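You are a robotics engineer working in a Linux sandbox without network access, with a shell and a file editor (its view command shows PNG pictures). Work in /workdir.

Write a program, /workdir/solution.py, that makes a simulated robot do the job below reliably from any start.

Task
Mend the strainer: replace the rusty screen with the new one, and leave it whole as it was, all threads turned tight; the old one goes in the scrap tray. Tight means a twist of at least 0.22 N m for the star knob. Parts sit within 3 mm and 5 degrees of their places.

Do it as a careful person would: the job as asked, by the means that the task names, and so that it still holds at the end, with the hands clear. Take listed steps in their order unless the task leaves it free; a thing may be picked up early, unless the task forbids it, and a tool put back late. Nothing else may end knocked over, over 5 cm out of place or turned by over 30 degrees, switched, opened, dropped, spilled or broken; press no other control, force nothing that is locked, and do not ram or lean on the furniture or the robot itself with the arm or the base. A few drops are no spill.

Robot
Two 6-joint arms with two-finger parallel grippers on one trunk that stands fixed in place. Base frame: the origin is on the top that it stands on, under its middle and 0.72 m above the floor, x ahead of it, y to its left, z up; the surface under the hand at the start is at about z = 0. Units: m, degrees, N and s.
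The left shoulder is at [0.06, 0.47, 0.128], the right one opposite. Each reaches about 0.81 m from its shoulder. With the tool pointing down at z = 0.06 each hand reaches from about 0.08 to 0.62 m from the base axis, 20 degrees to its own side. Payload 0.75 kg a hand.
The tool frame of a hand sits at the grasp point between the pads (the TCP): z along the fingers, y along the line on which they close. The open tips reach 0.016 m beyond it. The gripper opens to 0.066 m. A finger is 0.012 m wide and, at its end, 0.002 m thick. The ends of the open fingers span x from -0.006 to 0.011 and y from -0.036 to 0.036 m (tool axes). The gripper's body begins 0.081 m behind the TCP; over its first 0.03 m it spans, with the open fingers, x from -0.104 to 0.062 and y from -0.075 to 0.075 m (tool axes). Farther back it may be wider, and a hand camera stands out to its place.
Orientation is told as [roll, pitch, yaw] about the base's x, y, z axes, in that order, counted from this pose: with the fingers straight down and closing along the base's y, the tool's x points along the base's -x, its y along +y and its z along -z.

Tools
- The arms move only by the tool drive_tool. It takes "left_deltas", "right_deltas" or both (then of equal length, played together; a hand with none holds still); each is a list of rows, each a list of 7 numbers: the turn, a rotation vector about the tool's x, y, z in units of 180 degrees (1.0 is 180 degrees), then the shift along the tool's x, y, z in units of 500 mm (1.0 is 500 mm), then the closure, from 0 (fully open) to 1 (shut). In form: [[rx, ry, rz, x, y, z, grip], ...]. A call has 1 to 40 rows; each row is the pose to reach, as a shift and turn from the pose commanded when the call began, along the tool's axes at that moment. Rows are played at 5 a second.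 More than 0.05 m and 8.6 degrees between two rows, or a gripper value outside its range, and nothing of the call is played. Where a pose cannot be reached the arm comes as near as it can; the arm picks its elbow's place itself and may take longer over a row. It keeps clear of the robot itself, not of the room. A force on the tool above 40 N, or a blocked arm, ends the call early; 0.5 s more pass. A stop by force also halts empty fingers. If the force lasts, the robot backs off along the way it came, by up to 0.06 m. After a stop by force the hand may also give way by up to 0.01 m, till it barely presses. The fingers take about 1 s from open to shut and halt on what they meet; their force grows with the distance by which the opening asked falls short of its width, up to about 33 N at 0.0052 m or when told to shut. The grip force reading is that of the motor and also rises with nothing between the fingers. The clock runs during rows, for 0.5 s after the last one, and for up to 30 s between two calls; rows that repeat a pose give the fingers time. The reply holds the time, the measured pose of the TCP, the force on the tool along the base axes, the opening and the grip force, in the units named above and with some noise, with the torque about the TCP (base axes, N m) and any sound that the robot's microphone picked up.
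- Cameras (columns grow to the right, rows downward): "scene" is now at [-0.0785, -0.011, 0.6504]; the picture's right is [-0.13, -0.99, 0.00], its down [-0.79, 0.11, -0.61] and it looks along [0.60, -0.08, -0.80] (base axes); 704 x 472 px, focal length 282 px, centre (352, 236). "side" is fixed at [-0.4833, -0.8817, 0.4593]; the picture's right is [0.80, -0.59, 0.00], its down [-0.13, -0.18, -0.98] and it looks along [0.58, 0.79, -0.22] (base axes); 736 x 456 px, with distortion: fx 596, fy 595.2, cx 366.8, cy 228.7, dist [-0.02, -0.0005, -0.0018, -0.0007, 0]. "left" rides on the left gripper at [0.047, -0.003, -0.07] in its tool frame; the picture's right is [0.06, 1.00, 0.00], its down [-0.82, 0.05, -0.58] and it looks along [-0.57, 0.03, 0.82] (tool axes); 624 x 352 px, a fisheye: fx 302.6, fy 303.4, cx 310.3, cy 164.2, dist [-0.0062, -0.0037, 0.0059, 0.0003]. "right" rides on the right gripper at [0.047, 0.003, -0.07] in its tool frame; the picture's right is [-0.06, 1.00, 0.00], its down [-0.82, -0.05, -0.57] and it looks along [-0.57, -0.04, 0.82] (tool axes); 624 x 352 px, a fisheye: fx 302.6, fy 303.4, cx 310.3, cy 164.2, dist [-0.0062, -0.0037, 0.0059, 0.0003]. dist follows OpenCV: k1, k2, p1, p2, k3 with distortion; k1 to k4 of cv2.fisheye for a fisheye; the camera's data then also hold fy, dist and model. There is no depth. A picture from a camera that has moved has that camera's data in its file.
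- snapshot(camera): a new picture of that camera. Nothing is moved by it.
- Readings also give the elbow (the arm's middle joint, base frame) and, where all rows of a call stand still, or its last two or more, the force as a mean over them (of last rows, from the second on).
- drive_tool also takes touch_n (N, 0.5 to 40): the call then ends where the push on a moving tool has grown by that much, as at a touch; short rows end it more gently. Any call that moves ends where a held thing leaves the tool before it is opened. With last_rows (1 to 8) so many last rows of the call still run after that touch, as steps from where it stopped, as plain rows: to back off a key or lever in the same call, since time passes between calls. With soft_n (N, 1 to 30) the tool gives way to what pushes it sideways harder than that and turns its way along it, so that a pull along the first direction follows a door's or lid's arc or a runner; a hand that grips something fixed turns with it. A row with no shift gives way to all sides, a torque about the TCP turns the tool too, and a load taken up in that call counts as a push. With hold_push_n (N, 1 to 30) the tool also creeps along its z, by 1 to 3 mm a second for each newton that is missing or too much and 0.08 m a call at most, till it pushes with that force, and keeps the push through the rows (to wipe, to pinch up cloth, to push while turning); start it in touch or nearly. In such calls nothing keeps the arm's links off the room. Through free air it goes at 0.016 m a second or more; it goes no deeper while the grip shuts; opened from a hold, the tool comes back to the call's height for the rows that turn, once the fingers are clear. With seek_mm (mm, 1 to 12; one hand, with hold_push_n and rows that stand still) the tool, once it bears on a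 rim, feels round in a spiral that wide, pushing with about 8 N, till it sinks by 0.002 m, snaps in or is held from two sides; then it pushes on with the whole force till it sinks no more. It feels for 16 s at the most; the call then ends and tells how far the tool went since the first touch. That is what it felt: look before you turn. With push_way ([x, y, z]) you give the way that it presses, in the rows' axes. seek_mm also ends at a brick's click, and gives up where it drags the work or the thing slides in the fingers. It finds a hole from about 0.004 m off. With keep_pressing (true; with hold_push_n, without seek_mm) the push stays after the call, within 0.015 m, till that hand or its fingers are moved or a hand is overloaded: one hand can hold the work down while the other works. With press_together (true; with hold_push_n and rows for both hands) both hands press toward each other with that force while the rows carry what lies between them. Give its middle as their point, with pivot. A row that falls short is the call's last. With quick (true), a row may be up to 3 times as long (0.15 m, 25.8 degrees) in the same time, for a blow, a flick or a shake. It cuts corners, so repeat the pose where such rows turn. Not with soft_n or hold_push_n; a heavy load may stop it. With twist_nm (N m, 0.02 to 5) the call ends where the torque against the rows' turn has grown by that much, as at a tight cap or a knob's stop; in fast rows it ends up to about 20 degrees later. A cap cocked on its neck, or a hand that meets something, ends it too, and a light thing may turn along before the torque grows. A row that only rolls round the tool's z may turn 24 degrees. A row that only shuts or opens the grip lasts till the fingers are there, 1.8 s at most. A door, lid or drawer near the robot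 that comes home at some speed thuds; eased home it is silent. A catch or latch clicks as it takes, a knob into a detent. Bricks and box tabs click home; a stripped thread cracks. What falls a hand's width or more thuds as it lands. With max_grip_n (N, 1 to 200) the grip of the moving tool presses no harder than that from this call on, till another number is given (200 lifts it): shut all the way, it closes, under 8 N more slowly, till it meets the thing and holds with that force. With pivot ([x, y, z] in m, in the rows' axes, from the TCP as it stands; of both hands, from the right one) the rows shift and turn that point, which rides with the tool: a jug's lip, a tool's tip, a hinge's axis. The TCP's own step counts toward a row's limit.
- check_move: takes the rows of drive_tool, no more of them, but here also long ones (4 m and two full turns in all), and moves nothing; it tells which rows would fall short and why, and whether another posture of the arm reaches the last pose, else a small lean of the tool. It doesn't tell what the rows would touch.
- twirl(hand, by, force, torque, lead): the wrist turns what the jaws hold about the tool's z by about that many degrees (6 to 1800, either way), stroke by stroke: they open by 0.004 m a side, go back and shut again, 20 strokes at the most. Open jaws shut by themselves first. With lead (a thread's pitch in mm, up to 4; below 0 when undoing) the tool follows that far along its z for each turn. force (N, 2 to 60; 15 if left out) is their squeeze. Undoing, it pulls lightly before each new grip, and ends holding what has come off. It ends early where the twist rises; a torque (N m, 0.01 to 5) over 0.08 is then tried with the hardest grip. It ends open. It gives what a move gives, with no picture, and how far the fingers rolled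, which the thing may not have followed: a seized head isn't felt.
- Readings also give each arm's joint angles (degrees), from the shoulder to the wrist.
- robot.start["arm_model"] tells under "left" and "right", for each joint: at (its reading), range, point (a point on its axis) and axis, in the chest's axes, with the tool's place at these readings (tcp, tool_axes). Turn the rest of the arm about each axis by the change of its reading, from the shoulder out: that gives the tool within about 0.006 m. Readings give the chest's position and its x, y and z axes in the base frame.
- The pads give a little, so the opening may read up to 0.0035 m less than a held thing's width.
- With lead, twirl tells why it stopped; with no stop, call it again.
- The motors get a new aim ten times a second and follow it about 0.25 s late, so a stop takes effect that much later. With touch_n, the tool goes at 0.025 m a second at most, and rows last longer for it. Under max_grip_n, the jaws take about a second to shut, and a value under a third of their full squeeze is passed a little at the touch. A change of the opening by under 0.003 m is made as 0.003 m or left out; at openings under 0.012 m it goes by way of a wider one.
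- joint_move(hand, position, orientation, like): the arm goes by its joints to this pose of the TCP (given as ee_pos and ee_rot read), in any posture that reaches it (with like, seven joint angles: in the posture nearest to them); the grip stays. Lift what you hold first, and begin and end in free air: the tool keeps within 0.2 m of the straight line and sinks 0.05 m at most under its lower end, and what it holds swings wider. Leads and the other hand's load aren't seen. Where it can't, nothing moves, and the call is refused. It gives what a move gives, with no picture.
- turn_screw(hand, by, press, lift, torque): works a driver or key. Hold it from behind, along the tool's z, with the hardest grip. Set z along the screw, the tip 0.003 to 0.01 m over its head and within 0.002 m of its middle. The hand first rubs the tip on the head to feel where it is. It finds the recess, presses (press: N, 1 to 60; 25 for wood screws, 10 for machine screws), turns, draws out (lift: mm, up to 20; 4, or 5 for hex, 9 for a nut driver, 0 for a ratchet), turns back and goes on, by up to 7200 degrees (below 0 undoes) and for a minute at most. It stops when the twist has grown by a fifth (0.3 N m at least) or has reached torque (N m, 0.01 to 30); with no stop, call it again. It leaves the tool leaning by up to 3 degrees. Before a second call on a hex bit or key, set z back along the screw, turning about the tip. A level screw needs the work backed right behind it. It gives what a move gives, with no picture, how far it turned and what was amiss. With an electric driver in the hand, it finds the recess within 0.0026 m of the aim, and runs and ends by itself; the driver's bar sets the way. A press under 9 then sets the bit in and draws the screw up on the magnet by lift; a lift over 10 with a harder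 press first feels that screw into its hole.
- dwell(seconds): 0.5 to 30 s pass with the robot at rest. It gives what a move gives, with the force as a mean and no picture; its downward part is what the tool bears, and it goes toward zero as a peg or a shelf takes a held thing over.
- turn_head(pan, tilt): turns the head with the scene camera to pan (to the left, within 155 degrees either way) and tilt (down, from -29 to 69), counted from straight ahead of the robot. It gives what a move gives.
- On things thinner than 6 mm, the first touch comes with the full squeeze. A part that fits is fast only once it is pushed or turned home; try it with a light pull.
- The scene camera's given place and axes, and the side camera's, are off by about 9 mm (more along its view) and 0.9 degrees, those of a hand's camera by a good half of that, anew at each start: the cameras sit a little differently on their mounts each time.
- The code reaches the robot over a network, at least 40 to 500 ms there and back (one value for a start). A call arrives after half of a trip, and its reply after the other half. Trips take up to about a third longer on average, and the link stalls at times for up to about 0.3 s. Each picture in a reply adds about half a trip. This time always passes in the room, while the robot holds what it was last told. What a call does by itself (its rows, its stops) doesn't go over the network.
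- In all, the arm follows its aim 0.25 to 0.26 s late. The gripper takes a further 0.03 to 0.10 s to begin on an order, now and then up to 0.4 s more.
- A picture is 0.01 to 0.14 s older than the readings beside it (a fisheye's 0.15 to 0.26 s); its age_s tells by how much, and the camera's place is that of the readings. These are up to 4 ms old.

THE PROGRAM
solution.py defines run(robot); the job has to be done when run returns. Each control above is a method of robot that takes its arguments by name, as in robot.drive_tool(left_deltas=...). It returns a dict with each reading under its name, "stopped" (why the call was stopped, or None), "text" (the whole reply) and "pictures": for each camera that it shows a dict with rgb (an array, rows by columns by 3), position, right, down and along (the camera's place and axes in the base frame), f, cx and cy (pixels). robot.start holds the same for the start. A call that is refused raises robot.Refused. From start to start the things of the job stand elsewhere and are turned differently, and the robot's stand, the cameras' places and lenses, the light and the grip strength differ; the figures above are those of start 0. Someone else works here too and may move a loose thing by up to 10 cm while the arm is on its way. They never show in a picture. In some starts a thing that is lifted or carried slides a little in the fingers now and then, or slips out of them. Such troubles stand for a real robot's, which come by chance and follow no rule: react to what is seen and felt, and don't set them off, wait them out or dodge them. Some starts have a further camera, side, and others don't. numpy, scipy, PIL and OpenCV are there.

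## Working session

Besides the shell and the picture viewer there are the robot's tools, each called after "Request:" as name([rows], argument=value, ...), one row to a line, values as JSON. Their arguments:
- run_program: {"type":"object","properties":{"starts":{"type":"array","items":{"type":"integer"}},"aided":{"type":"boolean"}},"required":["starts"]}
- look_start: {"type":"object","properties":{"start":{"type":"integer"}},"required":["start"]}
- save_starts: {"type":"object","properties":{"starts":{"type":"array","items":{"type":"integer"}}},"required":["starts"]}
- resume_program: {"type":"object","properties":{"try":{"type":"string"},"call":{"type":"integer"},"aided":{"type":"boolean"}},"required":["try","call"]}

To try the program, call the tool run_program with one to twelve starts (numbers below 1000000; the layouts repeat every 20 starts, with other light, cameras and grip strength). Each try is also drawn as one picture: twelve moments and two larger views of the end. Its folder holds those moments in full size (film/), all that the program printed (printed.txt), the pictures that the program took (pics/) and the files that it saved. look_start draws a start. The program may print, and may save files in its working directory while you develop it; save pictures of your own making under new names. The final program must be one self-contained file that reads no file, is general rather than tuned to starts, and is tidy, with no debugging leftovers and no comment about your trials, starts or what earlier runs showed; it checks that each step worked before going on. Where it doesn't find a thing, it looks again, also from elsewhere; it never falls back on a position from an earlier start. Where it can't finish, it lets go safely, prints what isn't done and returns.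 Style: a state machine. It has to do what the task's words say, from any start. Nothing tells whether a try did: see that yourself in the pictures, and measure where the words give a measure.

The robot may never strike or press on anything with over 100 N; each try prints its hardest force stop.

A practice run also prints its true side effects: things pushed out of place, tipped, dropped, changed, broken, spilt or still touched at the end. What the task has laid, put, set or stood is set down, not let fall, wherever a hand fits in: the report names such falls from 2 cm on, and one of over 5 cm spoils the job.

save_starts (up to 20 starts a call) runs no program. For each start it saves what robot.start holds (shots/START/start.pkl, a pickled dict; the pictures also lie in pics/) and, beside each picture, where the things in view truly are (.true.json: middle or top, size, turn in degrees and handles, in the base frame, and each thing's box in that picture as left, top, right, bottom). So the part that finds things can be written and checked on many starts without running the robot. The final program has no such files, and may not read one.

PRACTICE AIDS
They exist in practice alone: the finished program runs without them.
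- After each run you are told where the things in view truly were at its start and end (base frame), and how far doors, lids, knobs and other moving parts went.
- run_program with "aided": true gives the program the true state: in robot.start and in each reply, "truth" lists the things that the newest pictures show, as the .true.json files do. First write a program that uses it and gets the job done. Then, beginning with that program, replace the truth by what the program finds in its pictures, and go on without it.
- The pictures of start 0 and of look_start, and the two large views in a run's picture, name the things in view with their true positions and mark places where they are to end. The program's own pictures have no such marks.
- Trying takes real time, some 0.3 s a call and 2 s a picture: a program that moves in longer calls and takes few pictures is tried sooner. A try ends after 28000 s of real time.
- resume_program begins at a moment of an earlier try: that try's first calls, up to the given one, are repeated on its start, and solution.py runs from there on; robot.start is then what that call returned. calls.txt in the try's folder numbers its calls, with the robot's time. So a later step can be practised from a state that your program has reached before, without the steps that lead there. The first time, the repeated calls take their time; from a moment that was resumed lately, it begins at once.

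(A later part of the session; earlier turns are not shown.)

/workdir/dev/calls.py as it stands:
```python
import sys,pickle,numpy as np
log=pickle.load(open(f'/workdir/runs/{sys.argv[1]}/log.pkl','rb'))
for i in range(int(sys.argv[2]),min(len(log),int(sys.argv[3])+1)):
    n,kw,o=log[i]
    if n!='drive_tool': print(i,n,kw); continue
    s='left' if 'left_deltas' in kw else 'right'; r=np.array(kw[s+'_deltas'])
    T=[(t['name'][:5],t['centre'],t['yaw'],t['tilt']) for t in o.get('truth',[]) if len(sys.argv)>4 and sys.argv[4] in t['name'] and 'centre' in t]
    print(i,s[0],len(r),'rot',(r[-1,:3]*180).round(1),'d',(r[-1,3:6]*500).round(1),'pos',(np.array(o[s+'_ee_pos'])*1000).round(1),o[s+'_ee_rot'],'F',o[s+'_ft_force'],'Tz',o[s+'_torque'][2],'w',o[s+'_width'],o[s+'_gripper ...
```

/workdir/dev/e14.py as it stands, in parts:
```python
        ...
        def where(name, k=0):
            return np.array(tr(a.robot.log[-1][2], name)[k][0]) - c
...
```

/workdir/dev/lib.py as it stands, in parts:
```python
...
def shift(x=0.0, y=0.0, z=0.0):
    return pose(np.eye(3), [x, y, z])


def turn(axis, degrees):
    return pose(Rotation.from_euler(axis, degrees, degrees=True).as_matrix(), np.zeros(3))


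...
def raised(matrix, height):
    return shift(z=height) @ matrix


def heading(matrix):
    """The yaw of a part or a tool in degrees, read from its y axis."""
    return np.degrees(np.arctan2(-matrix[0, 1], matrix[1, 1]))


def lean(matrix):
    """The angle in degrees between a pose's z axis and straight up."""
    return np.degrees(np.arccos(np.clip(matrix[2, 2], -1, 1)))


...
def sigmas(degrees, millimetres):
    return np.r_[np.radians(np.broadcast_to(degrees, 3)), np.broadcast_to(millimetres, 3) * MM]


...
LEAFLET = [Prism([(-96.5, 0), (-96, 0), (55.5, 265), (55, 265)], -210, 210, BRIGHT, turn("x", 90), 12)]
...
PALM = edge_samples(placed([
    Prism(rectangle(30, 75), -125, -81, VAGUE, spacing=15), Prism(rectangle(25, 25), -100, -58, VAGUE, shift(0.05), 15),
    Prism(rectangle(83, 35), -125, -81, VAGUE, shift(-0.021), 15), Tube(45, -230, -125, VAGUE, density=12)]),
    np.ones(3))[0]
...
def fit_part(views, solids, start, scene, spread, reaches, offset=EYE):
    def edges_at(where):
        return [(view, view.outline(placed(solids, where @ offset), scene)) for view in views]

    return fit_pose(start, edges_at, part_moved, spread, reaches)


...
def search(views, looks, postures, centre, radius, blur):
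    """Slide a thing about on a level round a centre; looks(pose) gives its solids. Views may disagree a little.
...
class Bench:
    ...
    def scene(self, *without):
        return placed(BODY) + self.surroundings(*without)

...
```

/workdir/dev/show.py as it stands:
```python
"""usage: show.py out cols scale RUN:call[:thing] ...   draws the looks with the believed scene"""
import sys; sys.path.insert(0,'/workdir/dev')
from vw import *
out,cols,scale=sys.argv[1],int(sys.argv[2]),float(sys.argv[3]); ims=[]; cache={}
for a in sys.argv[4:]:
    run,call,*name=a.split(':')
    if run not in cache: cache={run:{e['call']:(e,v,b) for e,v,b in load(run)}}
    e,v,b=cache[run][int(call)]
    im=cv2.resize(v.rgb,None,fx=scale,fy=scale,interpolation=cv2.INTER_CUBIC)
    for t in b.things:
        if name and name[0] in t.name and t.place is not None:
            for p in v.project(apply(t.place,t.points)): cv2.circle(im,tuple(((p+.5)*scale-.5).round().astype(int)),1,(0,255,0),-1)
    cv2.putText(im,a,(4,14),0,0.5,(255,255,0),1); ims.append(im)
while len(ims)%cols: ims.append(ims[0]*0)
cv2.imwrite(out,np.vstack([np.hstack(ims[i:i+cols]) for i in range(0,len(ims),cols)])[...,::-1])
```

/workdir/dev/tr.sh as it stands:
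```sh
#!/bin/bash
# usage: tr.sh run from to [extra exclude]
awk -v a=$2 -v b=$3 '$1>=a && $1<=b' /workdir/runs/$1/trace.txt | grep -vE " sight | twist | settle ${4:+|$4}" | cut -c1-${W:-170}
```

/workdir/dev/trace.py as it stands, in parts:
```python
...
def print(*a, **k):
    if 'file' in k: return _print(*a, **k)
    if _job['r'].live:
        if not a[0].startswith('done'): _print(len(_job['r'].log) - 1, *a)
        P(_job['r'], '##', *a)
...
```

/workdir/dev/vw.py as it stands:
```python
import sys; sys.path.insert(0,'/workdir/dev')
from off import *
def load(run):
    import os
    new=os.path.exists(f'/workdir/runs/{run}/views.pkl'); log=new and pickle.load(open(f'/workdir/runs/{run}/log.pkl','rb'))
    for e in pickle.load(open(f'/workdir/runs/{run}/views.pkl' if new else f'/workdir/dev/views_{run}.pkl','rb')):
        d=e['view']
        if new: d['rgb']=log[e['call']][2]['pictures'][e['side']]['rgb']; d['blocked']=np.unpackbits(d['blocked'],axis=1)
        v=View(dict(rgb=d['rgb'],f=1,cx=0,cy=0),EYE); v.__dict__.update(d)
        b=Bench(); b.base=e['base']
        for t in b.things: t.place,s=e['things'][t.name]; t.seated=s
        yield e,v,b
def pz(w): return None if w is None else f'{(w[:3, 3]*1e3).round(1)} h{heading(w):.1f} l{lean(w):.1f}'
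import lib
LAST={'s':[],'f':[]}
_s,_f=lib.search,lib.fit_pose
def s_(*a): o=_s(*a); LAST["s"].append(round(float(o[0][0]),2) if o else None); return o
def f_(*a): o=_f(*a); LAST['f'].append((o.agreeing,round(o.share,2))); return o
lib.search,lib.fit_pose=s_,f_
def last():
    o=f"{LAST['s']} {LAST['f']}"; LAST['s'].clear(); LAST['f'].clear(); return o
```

View /workdir/view/a.png

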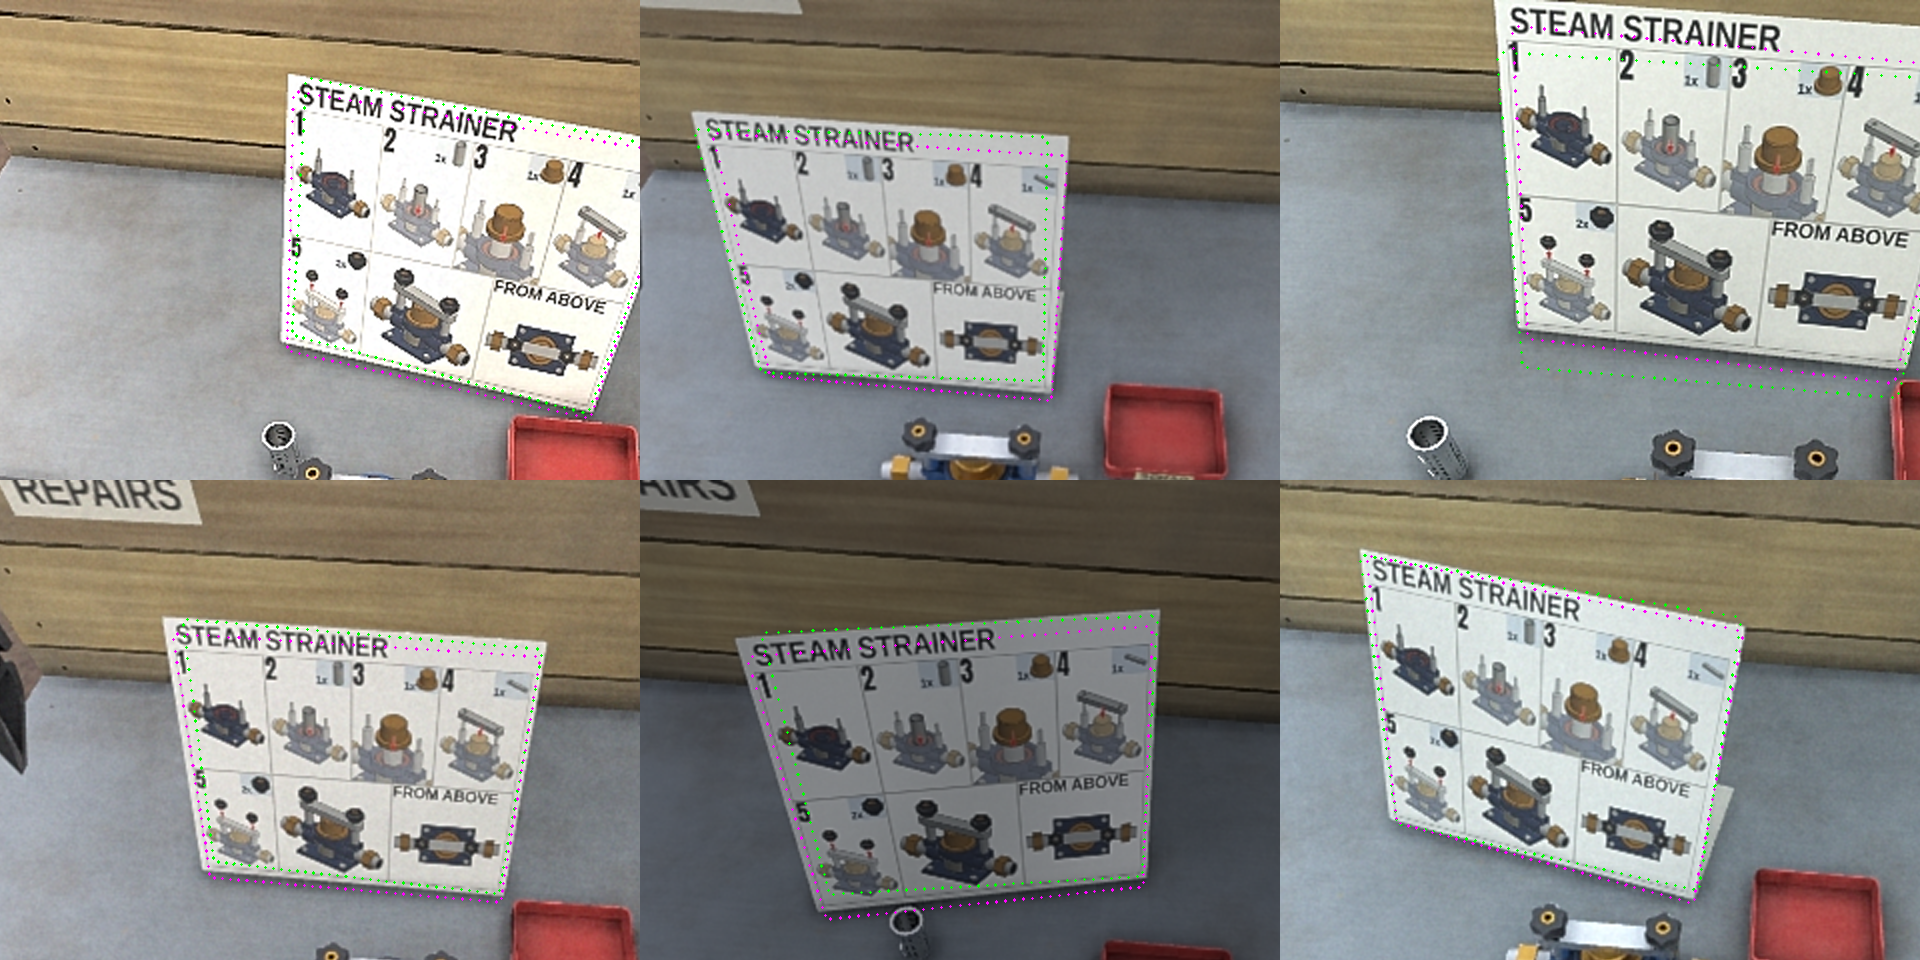

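```bash
cd /workdir
cat > dev/t51.py <<'EOF'
from vw import *
import time
P=pickle.load(open('dev/surveys2.pkl','rb'))
k=int(sys.argv[1])
for n,(view,b,true,T) in list(P.items())[k::2]:
    t=time.time()
    post=[raised(turn('z',y),h) for y in range(-40,41,4) for h in (-.024,-.008,.008,.024)]
    m=search([view],partial(placed,LEAFLET),post,np.array([.3,0,0]),.25,1.8)
    score,w=m[0]
    f=fit_part([view],LEAFLET,w,b.scene(),sigmas([.5,.5,5],15),(5,4,3,2,2))
    eye=view.camera[:3,3]; C=shift(*-eye*f.where[2,3]/eye[2]); L=C@f.where
    print(n,'%.2f'%score,'h',round(w[2,3]*1e3),round(f.where[2,3]*1e3),'fit',f.agreeing,'%.2f'%f.share,'err',((L-true)[:2,3]*1e3).round(),round(heading(L)-heading(true),1),'lean %.1f'%lean(L),'t %.0f'%(time.time()-t),flush=True)
EOF
export OMP_NUM_THREADS=1 OPENBLAS_NUM_THREADS=1; python3 dev/t51.py 0 > /tmp/a.txt & python3 dev/t51.py 1 > /tmp/b.txt; wait; paste /tmp/a.txt /tmp/b.txt
```

```text
0 0.94 h 8 7 fit 242 0.99 err [4. 2.] 0.6 lean 1.1 t 6	15 0.94 h -8 -2 fit 244 1.00 err [ 5. -0.] -0.9 lean 1.4 t 5
16 0.93 h -8 -11 fit 200 0.93 err [0. 2.] 1.5 lean 1.3 t 6	17 0.94 h 8 8 fit 160 0.89 err [ 1. -1.] 1.5 lean 0.3 t 6
18 0.92 h -8 -10 fit 149 0.86 err [3. 2.] 1.1 lean 0.8 t 7	19 0.94 h 8 3 fit 236 0.97 err [4. 3.] -0.1 lean 2.0 t 5
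2 0.95 h 8 13 fit 169 0.97 err [4. 2.] 0.7 lean 1.7 t 7	4 0.94 h 8 8 fit 160 0.92 err [3. 1.] 1.0 lean 0.7 t 5
5 0.89 h 8 1 fit 161 0.93 err [2. 1.] 1.5 lean 0.8 t 7	6 0.75 h 8 18 fit 162 0.93 err [4. 3.] 1.2 lean 2.5 t 5
7 0.90 h 8 4 fit 234 0.96 err [4. 2.] -0.2 lean 2.0 t 5	9 0.93 h -8 -7 fit 234 0.99 err [ 5. -0.] 1.2 lean 1.5 t 6
1 0.89 h 8 9 fit 168 0.97 err [4. 0.] -0.3 lean 1.5 t 8	10 0.94 h -8 -7 fit 156 0.90 err [2. 3.] 1.6 lean 1.3 t 8
12 0.93 h -8 -7 fit 159 0.91 err [1. 2.] 1.3 lean 0.8 t 7	3 0.90 h 8 5 fit 240 0.98 err [6. 4.] 1.6 lean 1.9 t 5
11 0.87 h -8 -2 fit 163 0.94 err [ 1. -4.] -2.0 lean 2.0 t 8	13 0.92 h -8 -6 fit 196 0.94 err [3. 1.] 1.5 lean 1.1 t 5
14 0.90 h 8 9 fit 239 0.98 err [ 7. -0.] -0.8 lean 1.7 t 5	8 0.89 h 24 25 fit 152 0.87 err [ 4. -3.] 2.0 lean 1.4 t 7
101 0.92 h -8 0 fit 166 0.95 err [3. 0.] -0.2 lean 1.3 t 8	112 0.92 h 8 1 fit 197 0.94 err [2. 1.] 1.2 lean 0.9 t 6
113 0.89 h -8 -2 fit 156 0.90 err [3. 1.] 1.6 lean 1.2 t 8	114 0.88 h -8 1 fit 244 1.00 err [5. 1.] -0.3 lean 1.1 t 5
115 0.94 h 8 2 fit 159 0.91 err [3. 0.] -1.5 lean 0.7 t 7	116 0.93 h -8 -13 fit 205 0.98 err [-1.  2.] 1.2 lean 0.9 t 6
117 0.84 h 24 19 fit 158 0.88 err [5. 5.] 1.7 lean 2.6 t 6	118 0.89 h 24 30 fit 232 0.95 err [6. 7.] 1.2 lean 1.6 t 5
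119 0.93 h 8 10 fit 237 0.97 err [8. 1.] -0.2 lean 2.6 t 5	121 0.93 h -8 -4 fit 228 0.99 err [4. 1.] 0.0 lean 1.6 t 5
126 0.93 h -8 -6 fit 174 1.00 err [1. 1.] 0.8 lean 0.2 t 5	128 0.55 h 24 38 fit 136 0.87 err [5. 1.] 1.7 lean 1.1 t 8
120 0.94 h -8 -14 fit 163 0.94 err [2. 3.] 1.4 lean 1.3 t 8	122 0.92 h 8 10 fit 169 0.97 err [ 3. -0.] 0.7 lean 1.9 t 6
123 0.87 h 8 5 fit 168 0.97 err [3. 5.] 1.8 lean 1.4 t 6	125 0.89 h -8 -16 fit 162 0.93 err [1. 1.] 1.3 lean 0.7 t 8
127 0.90 h -8 -9 fit 186 0.89 err [ 2. -3.] 0.7 lean 1.2 t 6	129 0.89 h -8 -5 fit 243 1.00 err [7. 2.] 1.3 lean 2.3 t 6
130 0.95 h 8 6 fit 188 0.90 err [5. 2.] 1.5 lean 2.0 t 6	131 0.94 h -8 -6 fit 242 0.99 err [5. 1.] -0.8 lean 1.6 t 5
132 0.88 h 8 0 fit 152 0.92 err [2. 5.] 1.3 lean 2.0 t 9	133 0.93 h 24 24 fit 213 0.99 err [5. 2.] 0.9 lean 1.5 t 4
134 0.85 h 8 6 fit 158 0.91 err [ 4. -2.] -1.4 lean 1.2 t 9	135 0.92 h 8 -1 fit 159 0.91 err [ 2. -2.] -1.7 lean 1.1 t 7
136 0.86 h 8 4 fit 149 0.86 err [ 1. -0.] 2.2 lean 0.8 t 8	137 0.90 h 8 1 fit 156 0.90 err [2. 1.] 1.5 lean 1.4 t 9
138 0.90 h -8 -10 fit 150 0.86 err [3. 3.] 1.2 lean 1.3 t 8	139 0.94 h 8 8 fit 154 0.89 err [3. 3.] 0.6 lean 1.4 t 8
140 0.85 h -8 -4 fit 243 1.00 err [3. 5.] 1.0 lean 1.7 t 5	142 0.94 h 24 25 fit 174 1.00 err [4. 4.] 0.5 lean 2.1 t 6
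143 0.82 h -8 -10 fit 171 0.98 err [3. 4.] 1.8 lean 1.2 t 7	
```

```bash
cd /workdir && dev/tr.sh 028_start136 327 440 "rate| go " | cut -c1-150; python3 dev/calls.py 028_start136 341 347 cover | cut -c1-220; dev/tr.sh 028_start132 205 270 "rate" | grep -v " go \[" | cut -c1-150; dev/tr.sh 028_start132 258 263 | grep " go "; python3 dev/show.py view/a.png 3 1 028_start136:341:cover 028_start132:263:tray 028_start133:207 028_start133:209 028_start133:211 028_start133:106
```

```text
327 t951 lift cover grip [ 0.9  0.1 32.8] h-59.7 l179.8 w 0.0459
327 t951 ## INJECT cover row 4 of 20
328 t956 ## trouble: the left arm was stopped: injected
332 t963 spot cover ['[ 53.9 204.8  33.7] h178.2 l108.0'] [0.57] [[-79, 198, 39, -91.0, 0]]
339 t988 located cover [ 69.  197.6  27.6] h179 l108 None
343 t1004 track cover [ 61.  201.9  31.9] h178.7 l108.0 [0.48] (35, 0.58) None
345 t1011 sink [ 0.7 -0.6 -0.4] F [1.0, -0.7, 2.8]
346 t1014 ## trouble: the fingers missed the cover
355 t1036 located cover [ 58.4 208.   27.9] h-167 l108 [[53, 210, 19, -76.0, 180]]
358 t1048 track cover [ 50.1 209.9  31.6] h-164.6 l108.1 [0.47] (47, 0.71) None
361 t1058 sink [-0.9  0.5  1.2] F [1.8, -1.2, 3.1]
362 t1061 ## trouble: the fingers missed the cover
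374 t1090 spot cover ['[ 29.8 208.6  33.7] h-121.8 l108.0'] [0.7] None
381 t1111 located cover [ 43.5 214.5  28. ] h-137 l108 None
384 t1119 track cover [ 35.4 212.2  32. ] h-135.1 l108.1 [0.5] (45, 0.67) None
387 t1129 sink [ 0.  -1.7 -0.5] F [1.5, -0.8, 3.5]
388 t1131 ## trouble: the fingers missed the cover
400 t1161 spot cover [] [0.76] None
400 t1161 located cover [ 31.7 212.9  28.1] h-122 l108 None
403 t1173 track cover [ 14.5 202.5  35.6] h-121.4 l108.1 [0.42] (42, 0.35) None
405 t1180 sink [ 0.3 -1.3  0. ] F [1.7, 0.1, 2.6]
407 t1184 lift cover grip [21.4  0.1 18.3] h-146.6 l112.2 w 0.0624
419 t1219 located cover [-65.9 208.2  27.7] h-122 l108 [[-65, 209, 27, -64.0, 108]]
422 t1227 track cover [-82.2 199.4  33.9] h-121.4 l107.9 [0.64] (60, 0.85) [[-65, 209, 27, -64.0, 108]]
425 t1236 sink [ 0.5 -1.   1.1] F [2.2, -1.4, 3.8]
427 t1240 lift cover grip [-20.5   0.   18.7] h33.0 l112.0 w 0.0459
439 t1280 located cover [-71.9 205.9  18.8] h150 l0 [[-72, 206, 19, -48.0, 0]]
341 l 40 rot [ -26.5  -34.5 -100. ] d [-40.3 -10.7   2.8] pos [276.5 189.1 159.5] [-10.5, -35.8, 168.4] F [-7.8, 7.3, -2.4] Tz 0.04 w 0.066 0.0 
342 l 8 rot [ 0.2 -2.1 13.3] d [41.4  7.2 56. ] pos [278.4 190.4  92.4] [-0.1, -39.3, 151.4] F [0.6, -1.4, 3.2] Tz 0.0 w 0.066 0.0 
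343 snapshot {'camera': 'left'}
344 l 8 rot [ 0.2  0.  -0.1] d [ 7.3  0.4 -4.8] pos [286.4 186.2  90.9] [-0.4, -39.3, 151.3] F [-1.3, 0.1, 1.8] Tz -0.04 w 0.066 0.1 
345 l 11 rot [0. 0. 0.] d [38.2 -0.7 46.3] pos [287.  186.1  31.4] [-0.1, -39.4, 151.2] F [1.0, -0.7, 2.8] Tz 0.02 w 0.066 0.0 
346 l 4 rot [0. 0. 0.] d [-0.  0. -0.] pos [287.6 187.4  29.5] [-0.4, -39.4, 151.4] F [-3.5, 3.7, 2.0] Tz 0.04 w 0.0 22.8  ('strai', [0.253, 0.21, 0.019], -76.0, 180)
347 l 2 rot [0. 0. 0.] d [-0.  0. -0.] pos [287.6 187.4  29.4] [-0.3, -39.4, 151.2] F [-0.7, 0.3, -0.1] Tz -0.02 w 0.0504 0.1 
205 t467 ## INJECT rusty screen row 12 of 14
206 t473 ## trouble: the right arm was stopped: injected
215 t492 located scrap tray [  89.5 -225.3   15.2] h-0 l0 [[90, -225, 15, -90.0, 0]]
215 t492 tray_floor [1. 0.]
220 t502 right go None off False w 0.066 [ 72.  30.  51.   2.  99. -16.]
220 t502 located rusty screen [ 0.4 -0.5 48.7] h0 l0 [[0, 0, 50, -94.0, 0]]
228 t526 sink [ 0.8 -0.9  1.5] F [0.3, -1.6, 4.0]
230 t532 lift rusty screen grip [-1.2 -0.  65.8] h180.0 l179.8 w 0.034
234 t540 regauge True [-1.3  0.1 64.8] h180.0 l179.4 part [138.2  61.1  21.4] h15.1 l0.9 [[139, 61, 54, -80.0, 0]]
244 t558 located rusty screen [137.2  61.6  33.6] h15 l0 [[137, 61, 34, -80.0, 0]]
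248 t576 track rusty screen [136.8  60.7  -1. ] h15.0 l0.2 [0.72] (80, 0.92) [[137, 61, 34, -80.0, 0]]
255 t590 sink [ 0.2 -0.1  0.9] F [-7.4, -16.6, -1.7]
258 t594 lift rusty screen grip [22.9  0.1 60.5] h27.7 l156.2 w 0.034
262 t603 regauge True [23.5  0.1 59.8] h27.7 l155.9 part [  89.9 -226.8   49. ] h14.8 l0.7 [[91, -226, 83, -80.0, 1]]
263 t603 tray_floor [0. 0.]
263 t603 ## trouble: the scrap tray is not under the hand
267 t611 regauge True [22.9  0.1 60.4] h27.8 l156.2 part [ 100.6 -380.5   18. ] h0.3 l0.5 [[101, -381, 52, -95.0, 0]]
259 t599 right go [  87.1 -227.8  114.3] h45.0 l156.2 off [ 0.7 -0.3  1. ] w 0.034 [ 53.  -7. 124.  -3.  40.  12.]Traceback (most recent call last):
  File "/workdir/dev/show.py", line 8, in <module>
    e,v,b=cache[run][int(call)]
          ~~~~~~~~~~^^^^^^^^^^^
KeyError: 341
```

```bash
cd /workdir; cat mk.sh; wc -l src/*; cat src/a_geometry* src/b_solids*
```

```text
#!/bin/bash
# usage: mk.sh [dev files to append]
cd /workdir
if [ -n "$1" ]; then cat src/[a-z]_*.py dev/hook.py "$@" > solution.py; else cat src/[a-z]_*.py > solution.py; fi
cat src/[a-z]_*.py dev/hook.py > dev/lib.py
python3 -c "import ast;ast.parse(open('solution.py').read())"
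   95 src/a_geometry.py
  117 src/b_solids.py
   82 src/c_parts.py
  279 src/d_vision.py
  265 src/e_arm.py
  284 src/f_bench.py
  453 src/g_hand.py
  362 src/h_job.py
 1937 total
import copy
import enum
import itertools
from functools import partial
from operator import itemgetter

import cv2
import numpy as np
from numpy.linalg import inv, norm
from scipy.spatial.transform import Rotation

# ---------------------------------------------------------------- poses

MM = 0.001
EYE = np.eye(4)
POINTING_DOWN = np.diag([-1.0, 1.0, -1.0])


def pose(rotation, position):
    matrix = np.eye(4)
    matrix[:3, :3], matrix[:3, 3] = rotation, position
    return matrix


def shift(x=0.0, y=0.0, z=0.0):
    return pose(np.eye(3), [x, y, z])


def turn(axis, degrees):
    return pose(Rotation.from_euler(axis, degrees, degrees=True).as_matrix(), np.zeros(3))


def from_vector(vector):
    """The pose of a rotation vector followed by a position."""
    return pose(Rotation.from_rotvec(vector[:3]).as_matrix(), vector[3:])


def to_vector(matrix):
    return np.r_[Rotation.from_matrix(matrix[:3, :3]).as_rotvec(), matrix[:3, 3]]


def from_axes(axes, position):
    u, _, vt = np.linalg.svd(np.array(axes, float).T)
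    return pose(u @ vt, position)


def apply(matrix, points):
    return np.asarray(points) @ matrix[:3, :3].T + matrix[:3, 3]


def above(position, yaw):
    """A tool pose with the fingers straight down."""
    return shift(*position) @ turn("z", yaw) @ pose(POINTING_DOWN, np.zeros(3))


def raised(matrix, height):
    return shift(z=height) @ matrix


def heading(matrix):
    """The yaw of a part or a tool in degrees, read from its y axis."""
    return np.degrees(np.arctan2(-matrix[0, 1], matrix[1, 1]))


def lean(matrix):
    """The angle in degrees between a pose's z axis and straight up."""
    return np.degrees(np.arccos(np.clip(matrix[2, 2], -1, 1)))


def wrap(angle, period=360.0):
    return (angle + period / 2) % period - period / 2


def between(start, end, share):
    swing = Rotation.from_matrix(start[:3, :3].T @ end[:3, :3]).as_rotvec()
    return pose(start[:3, :3] @ Rotation.from_rotvec(swing * share).as_matrix(),
                start[:3, 3] + share * (end[:3, 3] - start[:3, 3]))


def disc(radius, step):
    """Level offsets on a square grid within a radius."""
    axis = np.arange(-int(radius / step), int(radius / step) + 1) * step
    grid = np.stack(np.meshgrid(axis, axis, [0.0]), -1).reshape(-1, 3)
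    return grid[norm(grid, axis=1) <= radius + 1e-9]


def sigmas(degrees, millimetres):
    return np.r_[np.radians(np.broadcast_to(degrees, 3)), np.broadcast_to(millimetres, 3) * MM]


def jacobian(function, size):
    base = function(np.zeros(size))
    return base, np.stack([(function(step) - base) / 1e-6 for step in 1e-6 * np.eye(size)], -1)


# ---------------------------------------------------------------- solids

# How a surface looks. METAL may be lighter or darker than GREY. No edge next to a VAGUE surface is used.
GREY, BLUE, WARM, RUST, DARK, BLACK, BRIGHT, METAL, VAGUE = range(9)


def line(start, end, count):
    """Points along a segment, and its direction at each."""
    start, end = np.asarray(start, float), np.asarray(end, float)
    share = (np.arange(count)[:, None] + 0.5) / max(count, 1)
    return start + share * (end - start), np.tile((end - start) / norm(end - start), (count, 1))


def joined(pieces):
    return tuple(np.concatenate(column) for column in zip(*pieces))


class Prism:
    """A convex outline (anticlockwise, mm) drawn out along z."""

    def __init__(self, outline, low, high, look, place=EYE, spacing=5):
        self.look, self.place = look, place
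        corners, low, high = np.asarray(outline) * MM, low * MM, high * MM
        following = np.roll(corners, -1, 0)
        outward = (following - corners)[:, ::-1] * [1, -1] / norm(following - corners, axis=1, keepdims=True)
        self.normals = np.vstack([np.c_[outward, np.zeros(len(corners))], [0, 0, 1], [0, 0, -1]])
        self.offsets = np.r_[(outward * corners).sum(1), high, -low]
        ends = [pair for a, b in zip(corners, following) for pair in (
            ([*a, low], [*b, low]), ([*a, high], [*b, high]), ([*a, low], [*a, high]))]
        self.samples = joined([line(a, b, int(norm(np.subtract(a, b)) / (spacing * MM) + 0.7)) for a, b in ends])

    def edges(self, eye):
        return self.samples

    def distance(self, points):
        return (points @ self.normals.T - self.offsets).max(1)

    def hit(self, eye, rays):
        slope = rays @ self.normals.T
        reach = (self.offsets - self.normals @ eye) / np.where(slope == 0, 1e-15, slope)
        near, far = np.where(slope < 0, reach, 0).max(1), np.where(slope >= 0, reach, np.inf).min(1)
        return np.where(near < far, near, np.inf)


class Tube:
    """A cylinder along z (mm), hollow where it has a bore."""

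    def __init__(self, radius, low, high, look, place=EYE, bore=0.0, density=32):
        self.radius, self.low, self.high, self.bore = radius * MM, low * MM, high * MM, bore * MM
        self.look, self.place, self.density = look, place, density
        angle = (np.arange(density) + 0.5) * 2 * np.pi / density
        circle = np.c_[np.cos(angle), np.sin(angle), 0 * angle]
        self.rims = [(circle * r + [0, 0, z], np.cross([0, 0, 1], circle))
                     for r in (self.radius, self.bore) if r for z in (self.low, self.high)]

    def edges(self, eye):
        spread = np.arccos(self.radius / max(self.radius, norm(eye[:2])))
        flanks = [self.radius * np.array([np.cos(angle), np.sin(angle)])
                  for angle in np.arctan2(eye[1], eye[0]) + np.array([-spread, spread])]
        return joined(self.rims + [line([*xy, self.low], [*xy, self.high], max(2, self.density // 4))
                                   for xy in flanks])

    def distance(self, points):
        across = norm(points[:, :2], axis=1)
        outside = np.c_[np.maximum(across - self.radius, self.bore - across if self.bore else -np.inf),
                        np.maximum(points[:, 2] - self.high, self.low - points[:, 2])]
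        return norm(np.maximum(outside, 0), axis=1) + np.minimum(outside.max(1), 0)

    def hit(self, eye, rays):
        a, b = (rays[:, :2] ** 2).sum(1) + 1e-15, rays[:, :2] @ eye[:2]

        def span(radius):
            root = np.sqrt(np.maximum(b * b - a * (eye[:2] @ eye[:2] - radius ** 2), 0))
            return (-b - root) / a, (-b + root) / a

        rise = np.where(rays[:, 2] == 0, 1e-15, rays[:, 2])
        low, high = (self.low - eye[2]) / rise, (self.high - eye[2]) / rise
        enter, leave = span(self.radius)
        near = np.maximum(np.maximum(np.minimum(low, high), enter), 0)
        far = np.minimum(np.maximum(low, high), leave)
        if self.bore:
            enter, leave = span(self.bore)
            near = np.where((near > enter) & (near < leave), leave, near)
        return np.where(near < far, near, np.inf)


def rectangle(x, y, y_low=None):
    y_low = -y if y_low is None else y_low
    return [(-x, y_low), (x, y_low), (x, y), (-x, y)]


def hexagon(radius):
    return [(radius * np.cos(angle), radius * np.sin(angle)) for angle in np.arange(6) * np.pi / 3]


def placed(solids, where=EYE):
    return [(solid, where @ solid.place) for solid in solids]


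def cast(scene, eye, rays):
    """The distance to, and the look of, what each ray meets first."""
    depth, look = np.full(len(rays), np.inf), np.full(len(rays), GREY)
    for solid, where in scene:
        reach = solid.hit((eye - where[:3, 3]) @ where[:3, :3], rays @ where[:3, :3])
        look[reach < depth] = solid.look
        depth = np.minimum(depth, reach)
    return depth, look


def edge_samples(scene, eye):
    pieces = []
    for solid, where in scene:
        points, directions = solid.edges((eye - where[:3, 3]) @ where[:3, :3])
        pieces.append((apply(where, points), directions @ where[:3, :3].T))
    return joined(pieces)
```

```bash
cd /workdir; cat src/c_parts*
```

```text
# ---------------------------------------------------------------- the strainer and its parts

STUD_Y = 0.056


def strainer_body():
    solids = [Prism(rectangle(44.2, 58.9), 0.5, 10.3, BLUE), Tube(25, 10, 45, BLUE, density=4),
              Tube(39.7, 44.7, 62.4, BLUE, bore=34, density=72), Tube(35, 44.7, 55, BLUE, density=4),
              Tube(31.5, 55, 56.5, VAGUE, density=4)]
    for side in (turn("z", 0), turn("z", 180)):
        pipe = side @ shift(z=0.0302) @ turn("x", -90)
        solids += [Prism(hexagon(7.15), 10.3, 13.9, GREY, side @ shift(x, 0.048), 4) for x in (-0.0338, 0.0338)]
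        solids += [Tube(18.15, 20, 62, BLUE, pipe), Tube(13.5, 62, 112, GREY, pipe),
                   Prism(hexagon(20.85), 85.15, 104.6, WARM, pipe, 4),
                   Prism(rectangle(10.9, 67, 36), 43, 54.8, BLUE, side),
                   Tube(8.5, 54.8, 93, VAGUE, side @ shift(y=STUD_Y), density=4),
                   Tube(4.5, 93, 121, VAGUE, side @ shift(y=STUD_Y), density=4)]
    return solids


def star_knob():
    lobes = [Tube(5.1, 8, 23, DARK, turn("z", angle) @ shift(0.0128), density=12) for angle in range(0, 360, 60)]
    return lobes + [Tube(15, 8, 23, DARK, density=24), Tube(6.35, 22, 23.05, WARM, density=20),
                    Tube(10, 0.05, 9, DARK, density=16), Tube(4.1, 0, 1, BLACK, density=16)]


def clamp_bar():
    outline = [(12.5, 68), (9, 72), (-9, 72), (-12.5, 68), (-12.5, -68), (-9, -72), (9, -72), (12.5, -68)]
    return [Prism(outline, 13.9, 14, METAL)] + [
        Tube(4.6, 13.95, 14.05, DARK, shift(y=y), density=20) for y in (-STUD_Y, STUD_Y)]


BODY = strainer_body()
KNOB_RING = [Tube(6.35, 10, 23.1, WARM), Tube(12, 0, 23.05, GREY, density=4)]
KNOB = star_knob()
BAR = clamp_bar()
BAR_HULL = [Prism(rectangle(12.7, 72.2), 0, 14.2, VAGUE, spacing=12)]
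COVER = [Tube(31.9, 9, 10, WARM, density=48), Tube(30.2, 0, 9, WARM, density=48),
         Tube(23.2, 10, 35.3, WARM, density=40), Tube(21.9, 35, 37, WARM, density=40)]
COVER_HULL = [Tube(32.2, 0, 10.3, VAGUE, density=16), Tube(23.5, 10, 37, VAGUE, density=12)]
NEW_SCREEN = [Tube(17.7, 66.9, 67, BRIGHT, bore=15.5, density=48), Tube(17.6, 0, 66.9, GREY, bore=15.6, density=4),
              Tube(15.6, 25, 66.9, DARK, bore=15.5, density=4)]
NEW_SCREEN_LYING = [Tube(17.6, 0, 67, METAL)]
RUSTY_SCREEN = [Tube(17.6, 66.9, 67, WARM, bore=15.5), Tube(17.5, 0, 66.9, RUST)]
RUSTY_SCREEN_LYING = [Tube(17.5, 0, 67, RUST)]
TRAY = [Prism(rectangle(65, 75), 0, 30, WARM, spacing=10)]
TRAY_HULL = [Prism(rectangle(x, y + 1, y - 7), 0, 31, VAGUE, turn("z", yaw), 20)
             for x, y, yaw in ((66, 75, 0), (76, 65, 90), (66, 75, 180), (76, 65, 270))]
TRAY_FLOOR = 0.004
LEAFLET = [Prism([(-96.5, 0), (-96, 0), (55.5, 265), (55, 265)], -210, 210, BRIGHT, turn("x", 90), 12)]
LEAFLET_HULL = [Prism([(-96.5, 0), (96.5, 0), (55, 265)], -210, 210, VAGUE, turn("x", 90), 12)]
TABLE_STARTS = -0.04
ROBOT_FOOT = [Tube(50, 0, 52, VAGUE, density=12), Tube(38, 50, 105, VAGUE, density=12),
              Tube(20, 0, 520, VAGUE, shift(z=0.1) @ turn("y", -17), density=12)] + [
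    Tube(radius, 0, height, VAGUE, shift(0.06, y), density=12)
    for y in (-0.47, 0.47) for radius, height in ((115, 25), (75, 180))]
PALM = edge_samples(placed([
    Prism(rectangle(30, 75), -125, -81, VAGUE, spacing=15), Prism(rectangle(25, 25), -100, -58, VAGUE, shift(0.05), 15),
    Prism(rectangle(83, 35), -125, -81, VAGUE, shift(-0.021), 15), Tube(45, -230, -125, VAGUE, density=12)]),
    np.ones(3))[0]


def hand_points(width):
    """Points on the outside of the gripper, in the tool frame."""
    sections = [[(x, y, z) for x in xs for y in (0, thickness)] for xs, thickness, z in (
        ((-2, 9), 2.5, 16), ((-12, 16), 18, -18), ((-27, 28), 42, -58))]
    finger = np.vstack([np.linspace(a, b, 4).reshape(-1, 3) for a, b in zip(sections, sections[1:])]) * MM
    return np.vstack([PALM] + [(finger + [0, width / 2, 0]) * [1, side, 1] for side in (-1, 1)])


def finger_edges(width):
    """Points on the fingers' outline in the tool frame, with directions that keep the finger on one side."""
    pieces = []
    for side in (-1, 1):
        near, far, root, corner, back = (np.array([x, side * (width / 2 / MM + y), z]) * MM for x, y, z in (
            (4.87, 0, 16), (-1.19, 0, 16), (-15.51, 3.92, -25), (8.68, 2.08, 16), (13.99, 13.2, -10)))
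        for a, b, count in ((back, corner, 16), (near, far, 8), (far, root, 24)):
            points, directions = line(a + (b - a) / 10, b - (b - a) / 10, count)
            pieces.append((points, directions * side))
    return joined(pieces)
```

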